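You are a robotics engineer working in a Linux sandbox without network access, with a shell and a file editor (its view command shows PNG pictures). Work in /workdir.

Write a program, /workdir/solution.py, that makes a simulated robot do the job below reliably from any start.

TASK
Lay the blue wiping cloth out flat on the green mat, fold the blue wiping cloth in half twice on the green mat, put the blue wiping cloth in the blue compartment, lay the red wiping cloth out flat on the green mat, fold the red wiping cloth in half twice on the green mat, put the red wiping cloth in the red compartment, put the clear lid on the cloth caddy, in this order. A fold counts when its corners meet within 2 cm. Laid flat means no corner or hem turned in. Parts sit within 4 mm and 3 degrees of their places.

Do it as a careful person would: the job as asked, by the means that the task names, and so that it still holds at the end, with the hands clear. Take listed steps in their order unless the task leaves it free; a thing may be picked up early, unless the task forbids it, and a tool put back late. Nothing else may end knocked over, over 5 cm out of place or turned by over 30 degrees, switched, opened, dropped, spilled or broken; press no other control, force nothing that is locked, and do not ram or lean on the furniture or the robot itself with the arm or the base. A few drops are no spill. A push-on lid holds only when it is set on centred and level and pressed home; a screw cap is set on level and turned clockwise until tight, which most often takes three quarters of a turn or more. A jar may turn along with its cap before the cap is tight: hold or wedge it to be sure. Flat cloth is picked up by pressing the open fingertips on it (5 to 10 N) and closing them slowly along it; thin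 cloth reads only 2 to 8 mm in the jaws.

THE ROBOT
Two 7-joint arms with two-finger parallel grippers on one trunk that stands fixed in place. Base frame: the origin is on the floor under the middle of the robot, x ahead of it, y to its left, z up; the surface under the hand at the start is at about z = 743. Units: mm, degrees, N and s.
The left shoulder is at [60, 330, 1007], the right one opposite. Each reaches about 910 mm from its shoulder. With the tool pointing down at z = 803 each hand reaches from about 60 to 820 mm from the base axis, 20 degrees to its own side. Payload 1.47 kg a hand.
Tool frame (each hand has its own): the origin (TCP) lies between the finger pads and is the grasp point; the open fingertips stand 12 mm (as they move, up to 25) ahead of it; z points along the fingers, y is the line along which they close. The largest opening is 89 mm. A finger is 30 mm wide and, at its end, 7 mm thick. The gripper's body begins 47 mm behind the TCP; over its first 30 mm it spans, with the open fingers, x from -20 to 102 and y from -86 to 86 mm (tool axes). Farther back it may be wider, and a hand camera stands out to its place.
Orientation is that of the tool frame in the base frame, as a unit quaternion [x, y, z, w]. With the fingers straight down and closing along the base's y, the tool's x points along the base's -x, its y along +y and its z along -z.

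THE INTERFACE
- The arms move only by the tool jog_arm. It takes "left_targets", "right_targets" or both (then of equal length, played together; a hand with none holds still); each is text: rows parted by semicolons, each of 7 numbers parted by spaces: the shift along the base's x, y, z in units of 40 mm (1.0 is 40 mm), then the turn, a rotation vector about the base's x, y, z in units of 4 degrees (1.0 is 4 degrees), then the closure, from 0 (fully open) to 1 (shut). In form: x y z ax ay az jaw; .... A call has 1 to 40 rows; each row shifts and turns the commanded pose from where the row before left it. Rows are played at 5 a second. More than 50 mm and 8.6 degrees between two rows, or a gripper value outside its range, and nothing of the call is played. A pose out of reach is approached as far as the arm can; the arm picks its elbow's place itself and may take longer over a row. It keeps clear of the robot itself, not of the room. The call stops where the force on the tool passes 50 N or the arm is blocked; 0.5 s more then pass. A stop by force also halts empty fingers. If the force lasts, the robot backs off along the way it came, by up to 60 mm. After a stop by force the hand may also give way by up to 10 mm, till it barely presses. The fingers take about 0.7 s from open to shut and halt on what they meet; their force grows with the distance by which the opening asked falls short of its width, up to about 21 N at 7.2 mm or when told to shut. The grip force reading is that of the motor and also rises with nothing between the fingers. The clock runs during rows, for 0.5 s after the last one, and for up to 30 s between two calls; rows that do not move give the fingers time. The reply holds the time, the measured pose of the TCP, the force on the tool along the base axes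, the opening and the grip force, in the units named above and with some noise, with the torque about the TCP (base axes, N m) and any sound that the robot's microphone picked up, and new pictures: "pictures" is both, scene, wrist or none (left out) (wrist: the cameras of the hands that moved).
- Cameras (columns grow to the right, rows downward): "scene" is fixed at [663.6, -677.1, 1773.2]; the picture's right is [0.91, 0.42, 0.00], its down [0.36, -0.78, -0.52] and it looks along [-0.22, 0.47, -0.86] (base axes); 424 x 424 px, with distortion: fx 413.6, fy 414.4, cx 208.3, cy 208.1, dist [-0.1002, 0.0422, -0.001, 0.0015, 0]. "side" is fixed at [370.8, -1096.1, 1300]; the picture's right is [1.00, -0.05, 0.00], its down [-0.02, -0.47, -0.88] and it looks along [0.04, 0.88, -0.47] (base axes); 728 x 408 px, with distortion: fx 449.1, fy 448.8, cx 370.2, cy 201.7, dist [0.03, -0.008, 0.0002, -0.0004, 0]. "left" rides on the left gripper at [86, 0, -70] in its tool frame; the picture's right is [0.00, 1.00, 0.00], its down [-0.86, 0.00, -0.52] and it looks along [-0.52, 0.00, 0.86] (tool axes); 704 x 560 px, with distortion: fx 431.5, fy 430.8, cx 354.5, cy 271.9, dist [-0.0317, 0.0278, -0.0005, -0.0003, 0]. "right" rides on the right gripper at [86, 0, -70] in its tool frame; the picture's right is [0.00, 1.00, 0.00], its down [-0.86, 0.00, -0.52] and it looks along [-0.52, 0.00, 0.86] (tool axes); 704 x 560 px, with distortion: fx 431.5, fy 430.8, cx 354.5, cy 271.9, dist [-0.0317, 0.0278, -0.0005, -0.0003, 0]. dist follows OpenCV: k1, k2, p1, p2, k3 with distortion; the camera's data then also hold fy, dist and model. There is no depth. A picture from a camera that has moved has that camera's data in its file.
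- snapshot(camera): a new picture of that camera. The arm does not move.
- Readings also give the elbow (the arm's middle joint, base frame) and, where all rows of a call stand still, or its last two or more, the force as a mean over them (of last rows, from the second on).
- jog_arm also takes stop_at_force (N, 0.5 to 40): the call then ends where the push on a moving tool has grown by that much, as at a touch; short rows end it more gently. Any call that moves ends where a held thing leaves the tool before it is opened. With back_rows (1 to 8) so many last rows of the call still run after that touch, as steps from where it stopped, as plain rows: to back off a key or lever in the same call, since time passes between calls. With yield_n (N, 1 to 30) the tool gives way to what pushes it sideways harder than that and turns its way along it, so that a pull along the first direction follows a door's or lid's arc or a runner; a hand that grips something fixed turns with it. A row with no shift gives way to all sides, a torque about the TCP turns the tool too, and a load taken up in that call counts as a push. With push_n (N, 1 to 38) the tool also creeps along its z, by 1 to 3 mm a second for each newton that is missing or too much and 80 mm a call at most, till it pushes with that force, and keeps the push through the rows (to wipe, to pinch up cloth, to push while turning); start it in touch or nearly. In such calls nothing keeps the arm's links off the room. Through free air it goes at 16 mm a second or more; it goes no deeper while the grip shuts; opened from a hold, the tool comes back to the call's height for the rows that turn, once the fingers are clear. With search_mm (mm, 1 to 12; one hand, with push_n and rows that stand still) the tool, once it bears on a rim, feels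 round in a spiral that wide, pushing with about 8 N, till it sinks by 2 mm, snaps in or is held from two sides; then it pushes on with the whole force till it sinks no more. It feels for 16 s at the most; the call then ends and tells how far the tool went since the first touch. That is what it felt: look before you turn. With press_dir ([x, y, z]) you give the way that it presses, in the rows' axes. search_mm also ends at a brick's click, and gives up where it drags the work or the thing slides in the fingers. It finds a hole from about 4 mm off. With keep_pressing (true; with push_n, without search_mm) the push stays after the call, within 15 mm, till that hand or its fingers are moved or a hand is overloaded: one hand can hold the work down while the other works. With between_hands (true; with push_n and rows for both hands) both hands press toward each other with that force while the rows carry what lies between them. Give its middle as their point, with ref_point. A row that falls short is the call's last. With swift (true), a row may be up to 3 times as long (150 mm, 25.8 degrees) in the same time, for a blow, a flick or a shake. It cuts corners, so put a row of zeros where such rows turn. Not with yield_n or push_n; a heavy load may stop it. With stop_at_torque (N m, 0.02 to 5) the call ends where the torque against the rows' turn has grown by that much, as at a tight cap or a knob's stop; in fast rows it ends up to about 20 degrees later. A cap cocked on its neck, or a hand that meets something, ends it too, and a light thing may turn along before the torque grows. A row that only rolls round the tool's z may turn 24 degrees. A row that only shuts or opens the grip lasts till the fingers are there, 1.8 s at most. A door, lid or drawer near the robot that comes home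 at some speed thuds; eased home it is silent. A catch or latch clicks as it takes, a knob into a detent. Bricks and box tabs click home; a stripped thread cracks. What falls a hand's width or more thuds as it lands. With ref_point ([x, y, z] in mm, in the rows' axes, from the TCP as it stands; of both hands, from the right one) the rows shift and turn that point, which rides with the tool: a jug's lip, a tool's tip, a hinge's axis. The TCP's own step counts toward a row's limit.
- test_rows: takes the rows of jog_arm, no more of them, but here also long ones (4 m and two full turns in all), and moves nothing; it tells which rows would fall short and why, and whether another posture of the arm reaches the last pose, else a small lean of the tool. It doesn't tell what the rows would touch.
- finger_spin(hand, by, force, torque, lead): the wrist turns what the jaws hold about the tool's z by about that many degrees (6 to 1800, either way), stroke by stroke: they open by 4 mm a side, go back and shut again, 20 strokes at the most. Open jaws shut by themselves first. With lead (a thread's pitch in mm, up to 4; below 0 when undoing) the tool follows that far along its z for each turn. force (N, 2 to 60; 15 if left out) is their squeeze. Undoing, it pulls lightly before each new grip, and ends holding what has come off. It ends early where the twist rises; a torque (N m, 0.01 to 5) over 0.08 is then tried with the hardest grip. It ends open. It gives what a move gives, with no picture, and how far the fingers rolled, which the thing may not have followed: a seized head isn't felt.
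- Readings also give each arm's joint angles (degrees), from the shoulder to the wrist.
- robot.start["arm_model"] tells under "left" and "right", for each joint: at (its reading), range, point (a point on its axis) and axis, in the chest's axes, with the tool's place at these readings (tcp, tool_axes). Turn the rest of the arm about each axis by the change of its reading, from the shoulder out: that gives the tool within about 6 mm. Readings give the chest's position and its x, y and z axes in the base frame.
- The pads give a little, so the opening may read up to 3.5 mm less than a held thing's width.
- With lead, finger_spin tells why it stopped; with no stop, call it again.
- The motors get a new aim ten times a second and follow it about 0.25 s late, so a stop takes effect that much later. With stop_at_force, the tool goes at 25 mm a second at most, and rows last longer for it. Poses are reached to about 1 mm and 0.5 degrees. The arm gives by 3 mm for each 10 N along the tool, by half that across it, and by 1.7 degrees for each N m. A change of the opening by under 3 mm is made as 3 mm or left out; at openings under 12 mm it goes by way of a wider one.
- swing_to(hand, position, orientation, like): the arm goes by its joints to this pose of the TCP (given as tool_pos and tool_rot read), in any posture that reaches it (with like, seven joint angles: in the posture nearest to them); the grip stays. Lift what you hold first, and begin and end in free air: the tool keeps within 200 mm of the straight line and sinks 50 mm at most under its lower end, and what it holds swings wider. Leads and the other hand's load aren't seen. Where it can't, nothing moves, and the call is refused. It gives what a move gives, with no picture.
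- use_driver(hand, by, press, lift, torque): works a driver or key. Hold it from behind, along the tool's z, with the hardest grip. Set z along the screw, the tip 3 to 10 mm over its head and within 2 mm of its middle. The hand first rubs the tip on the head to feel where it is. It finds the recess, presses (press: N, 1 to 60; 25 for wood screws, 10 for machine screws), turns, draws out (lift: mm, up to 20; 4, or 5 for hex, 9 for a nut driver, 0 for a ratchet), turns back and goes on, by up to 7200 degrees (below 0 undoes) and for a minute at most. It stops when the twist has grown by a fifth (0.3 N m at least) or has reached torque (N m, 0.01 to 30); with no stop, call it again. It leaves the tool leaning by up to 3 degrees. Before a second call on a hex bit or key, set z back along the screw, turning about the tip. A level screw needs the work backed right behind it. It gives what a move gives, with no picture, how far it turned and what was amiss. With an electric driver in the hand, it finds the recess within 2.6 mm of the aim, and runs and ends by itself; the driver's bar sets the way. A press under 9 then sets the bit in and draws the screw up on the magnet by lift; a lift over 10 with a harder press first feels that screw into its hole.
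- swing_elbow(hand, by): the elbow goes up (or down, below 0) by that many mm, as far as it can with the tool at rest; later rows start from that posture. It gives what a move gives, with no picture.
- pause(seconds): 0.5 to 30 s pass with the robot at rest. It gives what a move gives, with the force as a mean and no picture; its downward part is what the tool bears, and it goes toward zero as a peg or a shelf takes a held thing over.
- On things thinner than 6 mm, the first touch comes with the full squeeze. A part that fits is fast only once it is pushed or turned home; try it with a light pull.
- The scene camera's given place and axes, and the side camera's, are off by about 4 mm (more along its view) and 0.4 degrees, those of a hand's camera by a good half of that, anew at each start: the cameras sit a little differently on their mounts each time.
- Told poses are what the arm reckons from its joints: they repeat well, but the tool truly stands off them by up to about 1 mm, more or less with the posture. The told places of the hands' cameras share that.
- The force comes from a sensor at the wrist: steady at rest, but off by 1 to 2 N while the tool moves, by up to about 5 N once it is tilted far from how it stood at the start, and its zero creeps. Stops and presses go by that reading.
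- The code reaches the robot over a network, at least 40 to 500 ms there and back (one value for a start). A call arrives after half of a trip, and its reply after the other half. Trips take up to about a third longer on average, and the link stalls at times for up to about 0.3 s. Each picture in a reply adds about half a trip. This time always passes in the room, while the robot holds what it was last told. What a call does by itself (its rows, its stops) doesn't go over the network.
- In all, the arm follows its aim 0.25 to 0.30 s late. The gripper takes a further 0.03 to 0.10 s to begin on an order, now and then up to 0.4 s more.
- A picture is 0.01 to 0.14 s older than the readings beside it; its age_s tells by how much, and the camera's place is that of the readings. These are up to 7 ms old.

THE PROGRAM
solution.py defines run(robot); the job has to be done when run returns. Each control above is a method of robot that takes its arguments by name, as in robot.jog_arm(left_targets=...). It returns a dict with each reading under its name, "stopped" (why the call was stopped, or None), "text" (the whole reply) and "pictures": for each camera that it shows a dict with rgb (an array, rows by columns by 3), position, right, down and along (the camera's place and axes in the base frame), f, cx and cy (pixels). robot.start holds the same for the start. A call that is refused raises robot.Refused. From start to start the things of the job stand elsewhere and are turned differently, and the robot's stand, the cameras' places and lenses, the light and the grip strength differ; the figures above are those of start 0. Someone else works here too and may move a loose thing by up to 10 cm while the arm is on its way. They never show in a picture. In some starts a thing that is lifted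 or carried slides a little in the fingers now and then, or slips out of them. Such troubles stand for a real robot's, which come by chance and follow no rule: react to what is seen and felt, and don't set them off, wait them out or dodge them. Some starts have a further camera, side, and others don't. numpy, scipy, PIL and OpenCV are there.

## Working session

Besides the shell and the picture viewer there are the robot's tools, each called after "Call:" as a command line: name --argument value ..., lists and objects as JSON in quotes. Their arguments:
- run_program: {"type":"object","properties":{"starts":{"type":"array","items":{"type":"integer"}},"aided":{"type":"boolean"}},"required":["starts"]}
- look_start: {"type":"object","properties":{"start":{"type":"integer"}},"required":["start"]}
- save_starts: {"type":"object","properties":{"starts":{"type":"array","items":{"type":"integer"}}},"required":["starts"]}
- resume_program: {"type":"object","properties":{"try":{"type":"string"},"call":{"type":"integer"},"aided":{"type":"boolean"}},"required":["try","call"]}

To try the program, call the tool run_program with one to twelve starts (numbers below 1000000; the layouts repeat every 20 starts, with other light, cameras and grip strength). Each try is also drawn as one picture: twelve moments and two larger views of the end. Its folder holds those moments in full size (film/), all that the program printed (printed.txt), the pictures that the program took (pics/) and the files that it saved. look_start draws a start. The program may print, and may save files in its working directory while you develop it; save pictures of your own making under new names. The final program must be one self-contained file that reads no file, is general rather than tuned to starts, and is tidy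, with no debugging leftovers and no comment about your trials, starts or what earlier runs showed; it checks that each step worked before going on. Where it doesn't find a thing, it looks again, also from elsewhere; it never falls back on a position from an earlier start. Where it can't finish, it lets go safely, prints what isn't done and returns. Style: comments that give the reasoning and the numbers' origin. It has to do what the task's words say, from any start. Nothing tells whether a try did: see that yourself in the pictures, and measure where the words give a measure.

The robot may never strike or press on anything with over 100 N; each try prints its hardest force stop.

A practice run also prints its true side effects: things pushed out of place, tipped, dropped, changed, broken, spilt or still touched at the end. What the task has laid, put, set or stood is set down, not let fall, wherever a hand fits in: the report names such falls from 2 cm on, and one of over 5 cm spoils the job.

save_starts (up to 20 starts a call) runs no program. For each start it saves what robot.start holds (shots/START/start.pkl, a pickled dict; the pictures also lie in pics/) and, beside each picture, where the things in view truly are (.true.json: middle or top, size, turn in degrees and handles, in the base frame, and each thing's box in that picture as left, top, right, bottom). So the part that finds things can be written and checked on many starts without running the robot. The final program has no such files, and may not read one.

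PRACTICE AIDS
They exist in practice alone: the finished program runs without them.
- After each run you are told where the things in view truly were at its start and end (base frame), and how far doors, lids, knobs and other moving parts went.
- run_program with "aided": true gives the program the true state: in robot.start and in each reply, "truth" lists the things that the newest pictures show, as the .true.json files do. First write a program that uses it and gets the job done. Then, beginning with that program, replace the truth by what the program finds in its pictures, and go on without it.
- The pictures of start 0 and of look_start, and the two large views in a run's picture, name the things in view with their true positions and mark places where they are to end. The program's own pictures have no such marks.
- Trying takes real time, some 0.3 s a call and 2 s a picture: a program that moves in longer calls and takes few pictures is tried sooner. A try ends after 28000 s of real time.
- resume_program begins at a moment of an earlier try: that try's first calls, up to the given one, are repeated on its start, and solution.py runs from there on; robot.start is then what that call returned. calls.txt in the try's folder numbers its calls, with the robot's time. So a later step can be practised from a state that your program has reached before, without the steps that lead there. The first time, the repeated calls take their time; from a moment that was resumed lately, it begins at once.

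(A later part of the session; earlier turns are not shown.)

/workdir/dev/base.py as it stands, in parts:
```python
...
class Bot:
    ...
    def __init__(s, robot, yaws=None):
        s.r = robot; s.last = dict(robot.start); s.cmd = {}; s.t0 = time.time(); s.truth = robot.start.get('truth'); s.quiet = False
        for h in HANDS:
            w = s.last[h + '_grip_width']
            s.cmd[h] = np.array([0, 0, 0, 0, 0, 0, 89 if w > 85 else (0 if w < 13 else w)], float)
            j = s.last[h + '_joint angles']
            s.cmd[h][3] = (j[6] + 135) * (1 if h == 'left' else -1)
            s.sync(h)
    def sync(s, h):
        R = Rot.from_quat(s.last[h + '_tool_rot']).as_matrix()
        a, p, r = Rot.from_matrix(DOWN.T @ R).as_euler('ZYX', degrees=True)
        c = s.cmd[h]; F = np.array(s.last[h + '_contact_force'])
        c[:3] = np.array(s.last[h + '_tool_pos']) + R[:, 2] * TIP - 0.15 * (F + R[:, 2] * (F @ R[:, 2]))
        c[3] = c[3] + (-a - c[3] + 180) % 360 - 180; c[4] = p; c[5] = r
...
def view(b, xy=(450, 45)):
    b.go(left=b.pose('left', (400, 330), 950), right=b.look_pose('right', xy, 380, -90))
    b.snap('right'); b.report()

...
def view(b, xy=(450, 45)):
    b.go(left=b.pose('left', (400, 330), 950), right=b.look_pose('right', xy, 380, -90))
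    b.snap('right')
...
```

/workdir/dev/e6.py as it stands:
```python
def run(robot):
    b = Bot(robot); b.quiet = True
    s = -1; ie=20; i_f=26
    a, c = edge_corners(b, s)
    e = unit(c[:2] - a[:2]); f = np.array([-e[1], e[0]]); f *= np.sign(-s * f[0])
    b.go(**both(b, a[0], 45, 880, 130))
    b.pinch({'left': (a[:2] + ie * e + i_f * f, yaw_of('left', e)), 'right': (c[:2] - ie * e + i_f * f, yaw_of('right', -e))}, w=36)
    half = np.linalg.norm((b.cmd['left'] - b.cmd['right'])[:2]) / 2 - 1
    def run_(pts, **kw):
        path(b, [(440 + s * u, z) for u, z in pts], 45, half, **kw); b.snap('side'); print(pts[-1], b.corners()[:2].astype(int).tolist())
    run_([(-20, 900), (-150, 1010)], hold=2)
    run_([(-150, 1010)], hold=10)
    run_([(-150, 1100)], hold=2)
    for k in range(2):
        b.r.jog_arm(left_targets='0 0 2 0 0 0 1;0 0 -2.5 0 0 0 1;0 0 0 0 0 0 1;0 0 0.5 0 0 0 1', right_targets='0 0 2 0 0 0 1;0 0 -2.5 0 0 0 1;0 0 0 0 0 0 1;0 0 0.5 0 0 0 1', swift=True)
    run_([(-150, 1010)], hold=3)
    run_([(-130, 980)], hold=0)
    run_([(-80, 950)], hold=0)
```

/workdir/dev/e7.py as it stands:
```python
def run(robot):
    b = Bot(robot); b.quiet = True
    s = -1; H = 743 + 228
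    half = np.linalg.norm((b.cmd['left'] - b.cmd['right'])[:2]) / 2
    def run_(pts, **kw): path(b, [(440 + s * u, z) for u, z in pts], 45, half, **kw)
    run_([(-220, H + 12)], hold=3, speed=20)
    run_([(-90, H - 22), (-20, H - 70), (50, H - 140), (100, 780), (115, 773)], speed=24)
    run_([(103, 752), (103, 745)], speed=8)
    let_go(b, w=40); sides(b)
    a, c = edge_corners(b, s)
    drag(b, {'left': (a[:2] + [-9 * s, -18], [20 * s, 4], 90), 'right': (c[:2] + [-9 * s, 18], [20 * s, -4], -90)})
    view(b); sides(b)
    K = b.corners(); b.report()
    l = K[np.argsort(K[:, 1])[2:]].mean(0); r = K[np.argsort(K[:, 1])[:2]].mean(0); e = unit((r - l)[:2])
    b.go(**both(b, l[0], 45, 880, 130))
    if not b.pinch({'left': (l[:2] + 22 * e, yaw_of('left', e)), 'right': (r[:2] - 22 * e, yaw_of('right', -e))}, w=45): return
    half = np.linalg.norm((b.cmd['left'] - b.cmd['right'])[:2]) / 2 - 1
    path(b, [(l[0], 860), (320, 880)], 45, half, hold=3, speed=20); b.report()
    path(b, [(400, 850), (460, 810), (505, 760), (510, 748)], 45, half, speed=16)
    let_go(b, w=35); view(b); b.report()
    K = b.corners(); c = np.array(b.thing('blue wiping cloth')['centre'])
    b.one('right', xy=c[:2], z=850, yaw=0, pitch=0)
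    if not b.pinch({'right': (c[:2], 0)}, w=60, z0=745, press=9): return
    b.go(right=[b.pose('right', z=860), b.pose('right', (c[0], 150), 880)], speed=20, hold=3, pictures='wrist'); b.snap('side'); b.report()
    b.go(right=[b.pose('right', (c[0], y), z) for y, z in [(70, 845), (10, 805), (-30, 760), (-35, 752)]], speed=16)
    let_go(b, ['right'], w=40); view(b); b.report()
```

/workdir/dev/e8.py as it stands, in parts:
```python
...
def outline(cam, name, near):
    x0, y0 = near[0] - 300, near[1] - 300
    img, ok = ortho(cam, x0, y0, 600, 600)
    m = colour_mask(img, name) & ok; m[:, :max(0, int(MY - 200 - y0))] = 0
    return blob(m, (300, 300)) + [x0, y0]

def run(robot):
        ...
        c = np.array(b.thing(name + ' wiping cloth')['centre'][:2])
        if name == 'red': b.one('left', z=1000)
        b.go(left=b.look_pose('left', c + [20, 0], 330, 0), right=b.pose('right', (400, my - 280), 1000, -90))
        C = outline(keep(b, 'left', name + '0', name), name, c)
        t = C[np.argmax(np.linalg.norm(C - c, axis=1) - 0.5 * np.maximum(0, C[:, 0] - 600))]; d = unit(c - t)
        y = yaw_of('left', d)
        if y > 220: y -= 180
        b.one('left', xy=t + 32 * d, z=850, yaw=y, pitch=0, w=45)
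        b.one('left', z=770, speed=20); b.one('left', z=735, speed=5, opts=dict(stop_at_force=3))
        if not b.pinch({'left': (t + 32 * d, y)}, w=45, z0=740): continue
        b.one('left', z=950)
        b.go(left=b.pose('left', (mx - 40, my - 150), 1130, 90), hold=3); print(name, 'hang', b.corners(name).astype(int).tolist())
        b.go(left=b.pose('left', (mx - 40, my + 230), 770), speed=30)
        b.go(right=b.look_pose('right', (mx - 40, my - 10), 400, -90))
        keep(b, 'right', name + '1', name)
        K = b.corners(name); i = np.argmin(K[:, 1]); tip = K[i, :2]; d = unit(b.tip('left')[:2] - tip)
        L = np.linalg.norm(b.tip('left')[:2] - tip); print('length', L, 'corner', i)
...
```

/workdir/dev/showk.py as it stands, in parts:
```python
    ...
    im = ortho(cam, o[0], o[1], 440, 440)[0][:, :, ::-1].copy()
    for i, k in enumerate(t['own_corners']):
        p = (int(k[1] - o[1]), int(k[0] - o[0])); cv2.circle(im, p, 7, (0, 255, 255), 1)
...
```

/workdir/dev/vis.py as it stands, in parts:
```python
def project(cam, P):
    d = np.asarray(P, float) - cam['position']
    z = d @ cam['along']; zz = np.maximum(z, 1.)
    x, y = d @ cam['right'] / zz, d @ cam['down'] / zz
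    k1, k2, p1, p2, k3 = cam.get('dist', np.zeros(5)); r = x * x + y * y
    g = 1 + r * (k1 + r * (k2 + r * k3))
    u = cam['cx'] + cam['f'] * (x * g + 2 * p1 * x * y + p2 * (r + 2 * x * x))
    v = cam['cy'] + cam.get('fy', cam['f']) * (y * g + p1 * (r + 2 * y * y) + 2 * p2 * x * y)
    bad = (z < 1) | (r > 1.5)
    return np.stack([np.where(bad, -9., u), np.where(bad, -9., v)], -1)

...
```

View /workdir/t.png

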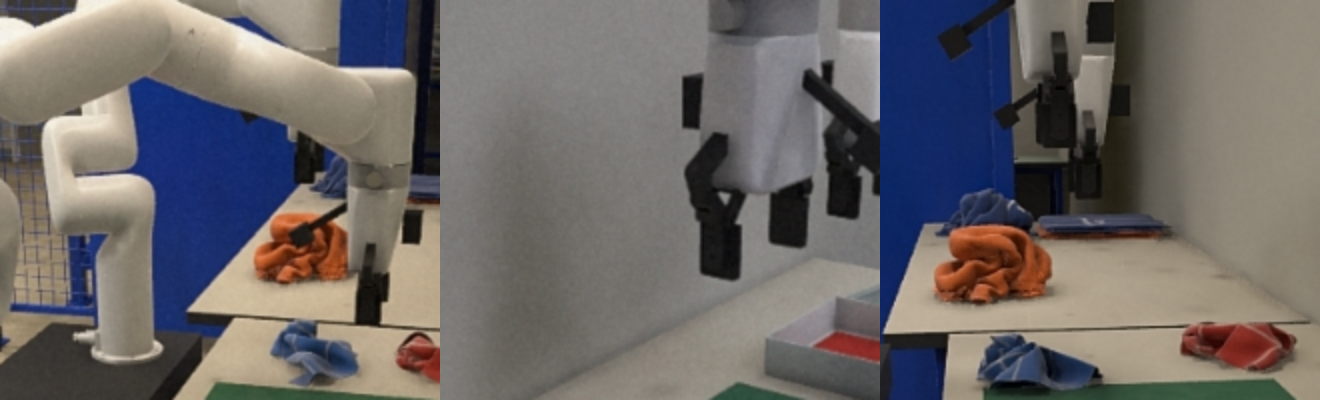

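```bash
mkdir -p /workdir/src && cd /workdir/src && cat > a_motion.py <<'EOF'
"""Lay out, fold twice and stow two wiping cloths, then put the lid on their caddy.

Units are mm, degrees and N, in the base frame. A pose is
[x, y, z of the shut fingertips, yaw, pitch, roll, opening].
"""
import cv2
import numpy as np
from scipy.spatial.transform import Rotation

HANDS = ("left", "right")
MAT_Z = 743.0       # top of the mat, as the task gives it
TABLE_Z = 740.0     # the mat is 3 mm thick
TRAVEL_Z = 840.0    # clears the caddy's rim (50 mm) and a crumpled cloth (60 mm)
TIP = 24.5          # shut fingertips ahead of the TCP
CAMERA = np.array([86.0, 0.0, -70.0 - TIP])  # hand camera from the fingertips, tool axes
LOOK_PITCH = 31.2   # the camera leans by this much, so this pitch points it straight down
REACH = 632.0       # shoulder to wrist: the links add up to 649, less a margin
GIVE = 0.33         # mm that the arm gives along the tool for each N
# Yaws that joint 7 allows (its range is 350 degrees, the middle is not at yaw 0).
YAW_RANGE = {"left": (-15.0, 300.0), "right": (-300.0, 15.0)}
# Side by side the hands point their cameras the same way: facing cameras would meet.
PAIR_YAW = {"left": 270.0, "right": -90.0}


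class Trouble(Exception):
    """A step did not work; the caller lets go, looks again and starts it anew."""


# ---------------------------------------------------------------- geometry

def unit(v):
    v = np.asarray(v, float)
    return v / max(np.linalg.norm(v), 1e-9)


def length(v):
    return float(np.linalg.norm(v))


def across(v):
    """v turned by 90 degrees in the table's plane."""
    return np.array([-v[1], v[0]])


def pose(xy, z, yaw, opening=0.0, pitch=0.0):
    return np.array([xy[0], xy[1], z, yaw, pitch, 0.0, opening], float)


def changed(p, by=(0, 0, 0), **fields):
    p = np.array(p, float)
    for name, value in fields.items():
        p[("x", "y", "z", "yaw", "pitch", "roll", "opening").index(name)] = value
    p[:3] += by
    return p


FINGERS_DOWN = np.diag([-1.0, 1.0, -1.0])


def orientation(yaw, pitch, roll):
    return FINGERS_DOWN @ Rotation.from_euler("ZYX", [-yaw, pitch, roll], degrees=True).as_matrix()


def yaw_for(hand, ridge, near):
    """The yaw next to `near` that lays the fingers' width along the line `ridge`."""
    low, high = YAW_RANGE[hand]
    yaws = np.degrees(np.arctan2(ridge[1], ridge[0])) + 180.0 * np.arange(-3, 4)
    yaws = yaws[(yaws >= low) & (yaws <= high)]
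    return float(yaws[np.argmin(abs(yaws - near))])


def tip_shortfall(opening):
    """How far open fingertips stand behind shut ones: they swing on 55 mm links."""
    return TIP + 30.0 - np.sqrt(55.0 ** 2 - (opening / 2 - 9.0) ** 2)


def hand_balls(tcp, axes, opening):
    """The hand as balls (centres, radii): fingers, body, camera, its strut, box, wrist."""
    half = opening / 2
    balls = np.array([
        [0, half + 6, 5, 19], [0, -half - 6, 5, 19], [0, half + 22, -40, 22],
        [0, -half - 22, -40, 22], [0, 22, -70, 40], [0, -22, -70, 40], [0, 0, -125, 52],
        [88, 0, -78, 22], [58, 0, -105, 14], [-48, 0, -95, 27], [0, 0, -185, 46],
        [0, 0, -245, 52], [0, 0, -280, 52]], float)
    return tcp + balls[:, :3] @ axes.T, balls[:, 3]


# ---------------------------------------------------------------- motion

class Arms:
    """Turns poses into jog rows and keeps the two hands off each other."""

    def __init__(self, robot):
        self.robot = robot
        self.reading = dict(robot.start)
        self.shoulder = {h: np.array([60.0, 330.0 * s, 1007.0]) for h, s in zip(HANDS, (1, -1))}
        self.pose, self.aim = {}, {}
        for hand, side in zip(HANDS, (1, -1)):
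            # Joint 7 reads about -135 at yaw 0; that tells which full turn the yaw is in.
            yaw = side * (self.reading[hand + "_joint angles"][6] + 135.0)
            width = self.width(hand)
            self.pose[hand] = pose((0, 0), 0, yaw, width if width > 12 else 0.0)
            self.resync(hand)

    def width(self, hand):
        return self.reading[hand + "_grip_width"]

    def force(self, hand):
        return np.array(self.reading[hand + "_contact_force"], float)

    def axes(self, hand):
        return Rotation.from_quat(self.reading[hand + "_tool_rot"]).as_matrix()

    def tip(self, hand):
        return np.array(self.reading[hand + "_tool_pos"]) + TIP * self.axes(hand)[:, 2]

    def resync(self, hand):
        """After a stop the rows go on from where the hand is, not from where it was sent."""
        axes, force, p = self.axes(hand), self.force(hand), self.pose[hand]
        p[:3] = self.tip(hand) - GIVE / 2 * (force + axes[:, 2] * (force @ axes[:, 2]))
        turn, p[4], p[5] = Rotation.from_matrix(FINGERS_DOWN @ axes).as_euler("ZYX", degrees=True)
        p[3] += (-turn - p[3] + 180) % 360 - 180
        self.aim[hand] = (p[:3] - TIP * axes[:, 2], axes)

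    def stretch_of(self, hand, tip, axes):
        """Shoulder to wrist. The wrist lies 247 behind the TCP and 76 off the tool's axis."""
        v = self.shoulder[hand] - (tip - (TIP + 247.0) * axes[:, 2])
        along = v @ axes[:, 2]
        return np.hypot(along, np.sqrt(max(v @ v - along ** 2, 0.0)) - 76.0)

    def reaches(self, hand, xy):
        """Whether the hand gets to the table there with its fingers straight down."""
        away = length(np.asarray(xy) - self.shoulder[hand][:2])
        return away > 170 and self.stretch_of(hand, np.array([*xy, MAT_Z]), FINGERS_DOWN) <= REACH

    def frame(self, hand, p):
        """TCP and axes of a pose. Beyond the reach, the fingers lean outward to get there."""
        axes = orientation(*p[3:6])
        if self.stretch_of(hand, p[:3], axes) > REACH:
            hinge = np.cross(unit([*(p[:2] - self.shoulder[hand][:2]), 0]), [0, 0, 1])
            low, high = 0.0, np.radians(50)
            for _ in range(9):
                lean = (low + high) / 2
                leant = Rotation.from_rotvec(hinge * lean).as_matrix() @ axes
                low, high = (lean, high) if self.stretch_of(hand, p[:3], leant) > REACH else (low, lean)
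            axes = leant
        return p[:3] - TIP * axes[:, 2], axes

    def gap(self, poses):
        """Free space between the hands; a hand that is not named stays where it is."""
        both = {**self.pose, **poses}
        (a, ra), (b, rb) = (hand_balls(*self.frame(h, both[h]), both[h][6]) for h in HANDS)
        return float((np.linalg.norm(a[:, None] - b, axis=2) - ra[:, None] - rb).min())

    def plan(self, ways, step, hold):
        """Rows (one pose for each hand) through the waypoints, `step` mm apart at most."""
        ways = {h: np.atleast_2d(np.array(w, float)) for h, w in ways.items()}
        rows, at = [], {h: self.pose[h] for h in ways}
        for i in range(max(map(len, ways.values()))):
            to = {h: w[min(i, len(w) - 1)] for h, w in ways.items()}
            count = 1
            for h in ways:
                lean = [Rotation.from_matrix(self.frame(h, p)[1] @ orientation(*p[3:6]).T)
                        for p in (at[h], to[h])]
                turn = length((to[h] - at[h])[3:6]) + 1.5 * np.degrees((lean[0] * lean[1].inv()).magnitude())
                # A row may be 50 mm and 8.6 degrees long.
                count = max(count, length((to[h] - at[h])[:3]) / step, turn / 8.0)
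            count = int(np.ceil(count - 1e-6))
            rows += [{h: at[h] + (to[h] - at[h]) * k / count for h in ways} for k in range(1, count + 1)]
            at = to
        return rows + [at] * hold

    def is_clear(self, rows):
        limit = min(6.0, self.gap({}) - 1.0)
        return all(self.gap(row) >= limit for row in rows)

    def jog_rows(self, rows):
        """Rows as numbers for jog_arm, with the frames they lead to; long ones are split."""
        out, aim = [], dict(self.aim)
        for row in rows:
            goal = {h: self.frame(h, p) for h, p in row.items()}
            steps = {h: (tcp - aim[h][0], Rotation.from_matrix(axes @ aim[h][1].T).as_rotvec(degrees=True))
                     for h, (tcp, axes) in goal.items()}
            parts = int(max(max(length(s) / 49.5, length(t) / 8.5) for s, t in steps.values())) + 1
            numbers = {h: [*(s / 40 / parts), *(t / 4 / parts), np.clip(1 - row[h][6] / 89, 0, 1)]
                       for h, (s, t) in steps.items()}
            for k in range(1, parts + 1):
                frames = {h: (aim[h][0] + s * k / parts,
                              Rotation.from_rotvec(t * k / parts, degrees=True).as_matrix() @ aim[h][1])
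                          for h, (s, t) in steps.items()}
                out.append((row, numbers, frames))
            aim.update(goal)
        return out

    def move(self, ways, step=44.0, hold=0, **options):
        """Play the waypoints of one hand or both. Returns whether a touch ended the call."""
        rows = self.plan(ways, step, hold)
        if not self.is_clear(rows):
            raise Trouble("the hands would touch each other")
        rows = self.jog_rows(rows)
        for first in range(0, len(rows), 40):
            part = rows[first:first + 40]
            targets = {h + "_targets": ";".join(" ".join("%.5f" % v for v in numbers[h])
                                                for _, numbers, _ in part) for h in ways}
            reply = self.robot.jog_arm(**targets, **options)
            self.reading.update(reply)
            astray = False
            for h in ways:
                self.pose[h], self.aim[h] = part[-1][0][h].copy(), part[-1][2][h]
                turned = np.degrees(Rotation.from_matrix(self.axes(h) @ self.aim[h][1].T).magnitude())
                off = length(self.tip(h) - self.pose[h][:3]) - GIVE * length(self.force(h))
                if reply["stopped"] or off > 6 or turned > 4:
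                    self.resync(h)
                    astray = astray or off > 15 or turned > 20
            if reply["stopped"] and "stop_at_force" in options:
                return True
            if reply["stopped"] or astray:
                raise Trouble(reply["stopped"] or "an arm fell short of its way")
        return False

    def shift(self, hands, by=(0, 0, 0), step=44.0, hold=0, **fields):
        self.move({h: changed(self.pose[h], by, **fields) for h in hands}, step, hold)

    def spin(self, hand, yaw):
        """Turn an empty upright hand on the spot: rows that only roll may be 24 degrees."""
        p = self.pose[hand]
        count = int(abs(yaw - p[3]) / 23) + 1
        rows = [{hand: changed(p, yaw=y)} for y in np.linspace(p[3], yaw, count + 1)[1:]]
        upright = self.aim[hand][1][2, 2] < -0.9999 and self.frame(hand, p)[1][2, 2] < -0.9999
        if upright and self.is_clear(rows):
            row = "0 0 0 0 0 %.5f %.5f" % ((yaw - p[3]) / count / 4, np.clip(1 - p[6] / 89, 0, 1))
            turn = Rotation.from_euler("z", yaw - p[3], degrees=True).as_matrix()
            self.reading.update(self.robot.jog_arm(**{hand + "_targets": ";".join([row] * count)}))
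            self.pose[hand], self.aim[hand] = rows[-1][hand], (self.aim[hand][0], turn @ self.aim[hand][1])
            if self.reading["stopped"] or length(self.axes(hand) - self.aim[hand][1]) > 0.1:
                self.resync(hand)

    def travel(self, goals):
        """Take empty hands to their goals over everything on the table."""
        low = [h for h in goals if self.pose[h][2] < TRAVEL_Z - 15]
        if low and any(abs(goals[h][3] - self.pose[h][3]) > 110 for h in low):
            self.shift(low, z=TRAVEL_Z)
        for h, goal in goals.items():
            if abs(goal[3] - self.pose[h][3]) > 110:
                self.spin(h, goal[3])

        def way(h):
            here, goal = self.pose[h], goals[h]
            points = [changed(here, z=TRAVEL_Z)] if here[2] < TRAVEL_Z - 15 else []
            return points + ([changed(goal, z=TRAVEL_Z)] if goal[2] < TRAVEL_Z - 15 else []) + [goal]

        if self.is_clear(self.plan({h: way(h) for h in goals}, 46.0, 0)):
            self.move({h: way(h) for h in goals}, 46.0)
            return
        # One after the other, beginning with the hand that has its way free.
        for h in sorted(goals, key=lambda h: not self.is_clear(self.plan({h: way(h)}, 46.0, 0))):
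            self.move({h: way(h)}, 46.0)

    def picture(self, camera):
        reply = self.robot.snapshot(camera=camera)
        self.reading.update(reply)
        shot = dict(reply["pictures"][camera])
        if camera in HANDS:
            shot["hand"] = (self.tip(camera), self.axes(camera), self.width(camera))
        return shot


def look_pose(xy, height, yaw):
    """Puts the hand's camera `height` over xy, looking straight down past open fingers."""
    tip = np.array([*xy, MAT_Z + height]) - orientation(yaw, LOOK_PITCH, 0) @ CAMERA
    return pose(tip, tip[2], yaw, 89.0, LOOK_PITCH)
EOF
cat > b_vision.py <<'EOF'


# ---------------------------------------------------------------- vision

SIDE = 272.0        # a cloth's side, measured on one that lies flat
CELL = SIDE / 4     # its white stripes part it into 4 by 4 squares


def project(shot, points):
    """Pixels of base-frame points; points that the lens model cannot place get -9."""
    d = np.asarray(points, float) - shot["position"]
    depth = d @ shot["along"]
    x, y = d @ shot["right"] / np.maximum(depth, 1), d @ shot["down"] / np.maximum(depth, 1)
    k1, k2, p1, p2, k3 = shot.get("dist", np.zeros(5))
    r = x * x + y * y
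    gain = 1 + r * (k1 + r * (k2 + r * k3))
    u = shot["cx"] + shot["f"] * (x * gain + 2 * p1 * x * y + p2 * (r + 2 * x * x))
    v = shot["cy"] + shot.get("fy", shot["f"]) * (y * gain + p1 * (r + 2 * y * y) + 2 * p2 * x * y)
    return np.where(((depth < 1) | (r > 1.6))[..., None], -9.0, np.stack([u, v], -1))


def rays(shot, pixels):
    """Base-frame directions of pixels."""
    lens = np.array([[shot["f"], 0, shot["cx"]], [0, shot.get("fy", shot["f"]), shot["cy"]], [0, 0, 1]])
    flat = cv2.undistortPoints(np.asarray(pixels, float).reshape(-1, 1, 2), lens,
                               np.asarray(shot.get("dist", np.zeros(5)), float))[:, 0]
    return shot["along"] + flat[:, :1] * shot["right"] + flat[:, 1:] * shot["down"]


def finger_mask(shot):
    """The part of a hand camera's picture that its own fingers cover."""
    mask = np.zeros(shot["rgb"].shape[:2], np.uint8)
    if "hand" in shot:
        tip, axes, opening = shot["hand"]
        end = 2 - tip_shortfall(opening)
        for side in (1, -1):
            # 30 mm wide, and thicker toward the knuckle than the 7 mm at the end.
            box = [[x, side * (opening / 2 + y), z] for x in (-17, 17)
                   for y, z in ((-2, end), (10, end), (-2, -62), (34, -62), (18, end - 25))]
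            d = (tip + np.array(box) @ axes.T) - shot["position"]
            pixels = np.stack([d @ shot["right"], d @ shot["down"]], 1) / (d @ shot["along"])[:, None]
            pixels = pixels * shot["f"] + [shot["cx"], shot["cy"]]
            cv2.fillConvexPoly(mask, cv2.convexHull(pixels.astype(np.int32)), 1)
    return mask


def colour_mask(rgb, colour):
    """Ratios of the channels, so that shade and exposure drop out."""
    r, g, b = (cv2.GaussianBlur(rgb.astype(np.float32), (0, 0), 0.7) + 2).transpose(2, 0, 1)
    if colour == "blue":
        return (b > 1.4 * r) & (b > 1.13 * g) & (b > 28)
    if colour == "red":
        # Green no higher than a little over blue keeps orange things out.
        return (r > 1.6 * g) & (r > 1.5 * b) & (g < 1.6 * b) & (r > 32)
    return (g > 1.25 * r) & (g > 1.08 * b) & (g > 20)


def disc(size):
    return cv2.getStructuringElement(cv2.MORPH_ELLIPSE, (size, size))


class TopView:
    """A picture laid onto a level plane, one pixel a millimetre, indexed [x, y]."""

    def __init__(self, shot, centre, half=(330, 380), z=MAT_Z + 1.5):
        self.shot = shot
        self.origin = np.round(np.asarray(centre, float) - half)
        x, y = np.meshgrid(*(self.origin[i] + np.arange(2 * half[i]) for i in (0, 1)), indexing="ij")
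        pixels = project(shot, np.stack([x, y, np.full_like(x, z)], -1)).astype(np.float32)
        self.rgb = cv2.remap(shot["rgb"], pixels, None, cv2.INTER_LINEAR)
        free = 1 - finger_mask(shot)
        free[:1], free[-1:], free[:, :1], free[:, -1:] = 0, 0, 0, 0
        self.seen = cv2.remap(free, pixels, None, cv2.INTER_NEAREST)
        self.seen[:1], self.seen[-1:], self.seen[:, :1], self.seen[:, -1:] = 0, 0, 0, 0
        # Stripes and hems are near grey, the cloth between them is not.
        smooth = cv2.GaussianBlur(self.rgb.astype(np.float32), (0, 0), 0.8) + 2
        self.greyness = smooth.min(2) / smooth.max(2)

    def sample(self, layer, points):
        index = (np.asarray(points, float) - self.origin).astype(np.float32)
        flat = index.reshape(1, -1, 2)[..., ::-1].copy()
        return cv2.remap(layer.astype(np.float32), flat, None, cv2.INTER_LINEAR).reshape(index.shape[:-1])

    def patches(self, mask, least=1500):
        """The connected parts of a mask with their holes filled, largest first."""
        mask = cv2.morphologyEx(mask.astype(np.uint8) & self.seen, cv2.MORPH_OPEN, disc(3))
        mask = cv2.morphologyEx(mask, cv2.MORPH_CLOSE, disc(11))  # bridges the 5 mm stripes
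        found = cv2.findContours(mask, cv2.RETR_EXTERNAL, cv2.CHAIN_APPROX_NONE)[0]
        found = sorted((c for c in found if cv2.contourArea(c) >= least), key=cv2.contourArea)
        return [Patch(self, c) for c in found[::-1]]

    def cloths(self, colour):
        body = colour_mask(self.rgb, colour)
        green = colour_mask(self.rgb, "green")
        # A pale hem shows only against the mat: it is what lies between the two colours.
        near = [cv2.dilate(m.astype(np.uint8), disc(13)) > 0 for m in (body, green)]
        table = cv2.morphologyEx((~body & ~green).astype(np.uint8), cv2.MORPH_OPEN, disc(13)) > 0
        return self.patches(body | (near[0] & near[1] & ~green & ~table))


class Patch:
    """An outline in a top view. It runs anticlockwise, so the inside is on its left."""

    def __init__(self, view, contour):
        self.view = view
        self.mask = np.zeros(view.seen.shape, np.uint8)
        cv2.drawContours(self.mask, [contour], -1, 1, -1)
        self.area = float(self.mask.sum())
        self.centre = np.argwhere(self.mask).mean(0) + view.origin
        points = contour[:, 0, ::-1].astype(float) + view.origin
        if np.sum(points[:, 0] * np.roll(points[:, 1], -1) - points[:, 1] * np.roll(points[:, 0], -1)) < 0:
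            points = points[::-1]
        # Smoothed over the pixel steps, with a point each millimetre.
        points = sum(np.roll(points, k, 0) for k in range(-2, 3)) / 5
        run = np.concatenate([[0], np.cumsum(np.linalg.norm(np.diff(points, axis=0), axis=1))])
        self.outline = np.stack([np.interp(np.arange(run[-1]), run, points[:, i]) for i in (0, 1)], 1)
        self.hidden = view.sample(cv2.erode(view.seen, disc(9)), self.outline) < 0.5
        self.whole = self.hidden.sum() < 12

    def box(self):
        """Smallest rectangle round it: centre, the axis nearest to x, size along and across that."""
        centre, size, angle = cv2.minAreaRect(self.outline.astype(np.float32))
        axis, size = np.array([np.cos(np.radians(angle)), np.sin(np.radians(angle))]), np.array(size)
        if abs(axis[0]) < abs(axis[1]):
            axis, size = across(axis), size[::-1]
        return np.array(centre), axis * np.sign(axis[0]), size

    def stretch(self, first, last):
        return self.outline[np.arange(first, last, 1 if last > first else -1) % len(self.outline)]

    def first_stripe(self, start, along, inward):
        """How far along an edge the first stripe crosses it, or None."""
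        far, deep = np.arange(12.0, CELL + 22), np.arange(9.0, 34.0, 3.0)
        points = start + far[:, None, None] * along + deep[:, None] * inward
        inside = self.view.sample(cv2.erode(self.mask, disc(7)), points) > 0.9
        grey = self.view.sample(self.view.greyness, points)
        if inside.sum() < 60:
            return None
        rise = np.where(inside, grey - np.percentile(grey[inside], 30), 0)
        hits = [far[np.argmax(line > 0.17)] + 2 for line in rise.T if (line > 0.17).any()]
        return float(np.median(hits)) if len(hits) > len(deep) / 2 else None

    def corners(self):
        """The outline's sharp outward bends."""
        ahead, behind = (np.roll(self.outline, k, 0) - self.outline for k in (-22, 22))
        angle = np.degrees(np.arctan2(ahead[:, 0] * behind[:, 1] - ahead[:, 1] * behind[:, 0],
                                      (ahead * behind).sum(1))) % 360
        least = np.min([np.roll(angle, k) for k in range(-20, 21)], 0)
        return [Corner(self, i) for i in np.flatnonzero((angle == least) & (angle < 135))
                if not self.hidden[i]]

    def foothold(self, wish, ridge, opening, room=24):
        """The place nearest to `wish` where both open fingertips stand on the cloth."""
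        shifts = np.mgrid[-room:room + 1:2, -room:room + 1:2].reshape(2, -1).T
        shifts = shifts[np.argsort(np.linalg.norm(shifts, axis=1))]
        cover = []
        for side in (1, -1):
            sole = [u * ridge + side * (opening / 2 + v) * across(ridge)
                    for u in np.linspace(-14, 14, 8) for v in (1, 4, 7)]
            cover.append(self.view.sample(self.mask, wish + shifts[:, None] + np.array(sole)).mean(1))
        cover = np.minimum(*cover)
        return wish + shifts[np.argmax(cover >= min(0.85, cover.max()))]


def fit_line(points):
    """Middle, direction (first to last) and scatter of points."""
    middle = points.mean(0)
    way = np.linalg.svd(points - middle, full_matrices=False)[2][0]
    return middle, way * np.sign(way @ (points[-1] - points[0])), float(np.std((points - middle) @ across(way)))


class Corner:
    """A bend of a cloth's outline, and how much it looks like one of the cloth's own corners."""

    def __init__(self, patch, index):
        self.index = index
        self.place = patch.outline[index]
        (a, self.ahead, rough_a), (b, self.behind, rough_b) = (
            fit_line(patch.stretch(index + 6 * s, index + 48 * s)) for s in (1, -1))
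        self.angle = np.degrees(np.arccos(np.clip(self.ahead @ self.behind, -1, 1)))
        self.inward = unit(self.ahead + self.behind)
        self.blunt = 0.0
        if 40 < self.angle < 140:
            meet = a + self.ahead * np.linalg.solve(np.stack([self.ahead, -self.behind], 1), b - a)[0]
            self.blunt = length(meet - self.place)
            if self.blunt < 8:
                self.place = meet
        # An own corner is square and straight, and its two stripes lie one cell in.
        self.stripes = (patch.first_stripe(self.place, self.ahead, across(self.ahead)),
                        patch.first_stripe(self.place, self.behind, -across(self.behind)))
        self.doubt = (abs(self.angle - 90) / 12 + (rough_a + rough_b) / 2 + max(0.0, self.blunt - 3) / 3
                      + sum(1.5 if s is None else min(abs(s - CELL) / 10, 3.0) for s in self.stripes))
EOF
cat > /workdir/dev/testcorn.py <<'EOF'
import sys, pickle, glob
exec(open('/workdir/src/a_motion.py').read() + open('/workdir/src/b_vision.py').read())
ims = []
for f in sys.argv[3:]:
    cam, t, mat = pickle.load(open(f, 'rb')); c = np.array(t['centre'][:2]); col = t['name'].split()[0]
    v = TopView(cam, c, (220, 220)); P = min(v.cloths(col), key=lambda p: length(p.centre - c))
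    im = v.rgb[:, :, ::-1].copy(); im[v.seen == 0] //= 3
    px = lambda p: (int(round(p[1] - v.origin[1])), int(round(p[0] - v.origin[0])))
    for p in P.outline[::3]: im[px(p)[::-1]] = (255, 255, 255)
    for k in t['own_corners']: cv2.circle(im, px(k), 7, (0, 255, 255), 1)
    for k in P.corners():
        cv2.putText(im, '%.1f' % k.doubt, px(k.place - 22 * k.inward + [4, -12]), 0, 0.5, (0, 0, 0), 2)
    ims.append(cv2.resize(im, (int(sys.argv[2]),) * 2, interpolation=cv2.INTER_AREA))
cols = int(sys.argv[1])
while len(ims) % cols: ims.append(np.zeros_like(ims[0]))
cv2.imwrite('/workdir/t.png', np.vstack([np.hstack(ims[i:i + cols]) for i in range(0, len(ims), cols)]))
EOF
cd /workdir; python3 dev/testcorn.py 4 330 runs/010*/k_*0.pkl runs/010_start[135]/k_*2.pkl
```

```text
(no output)
```

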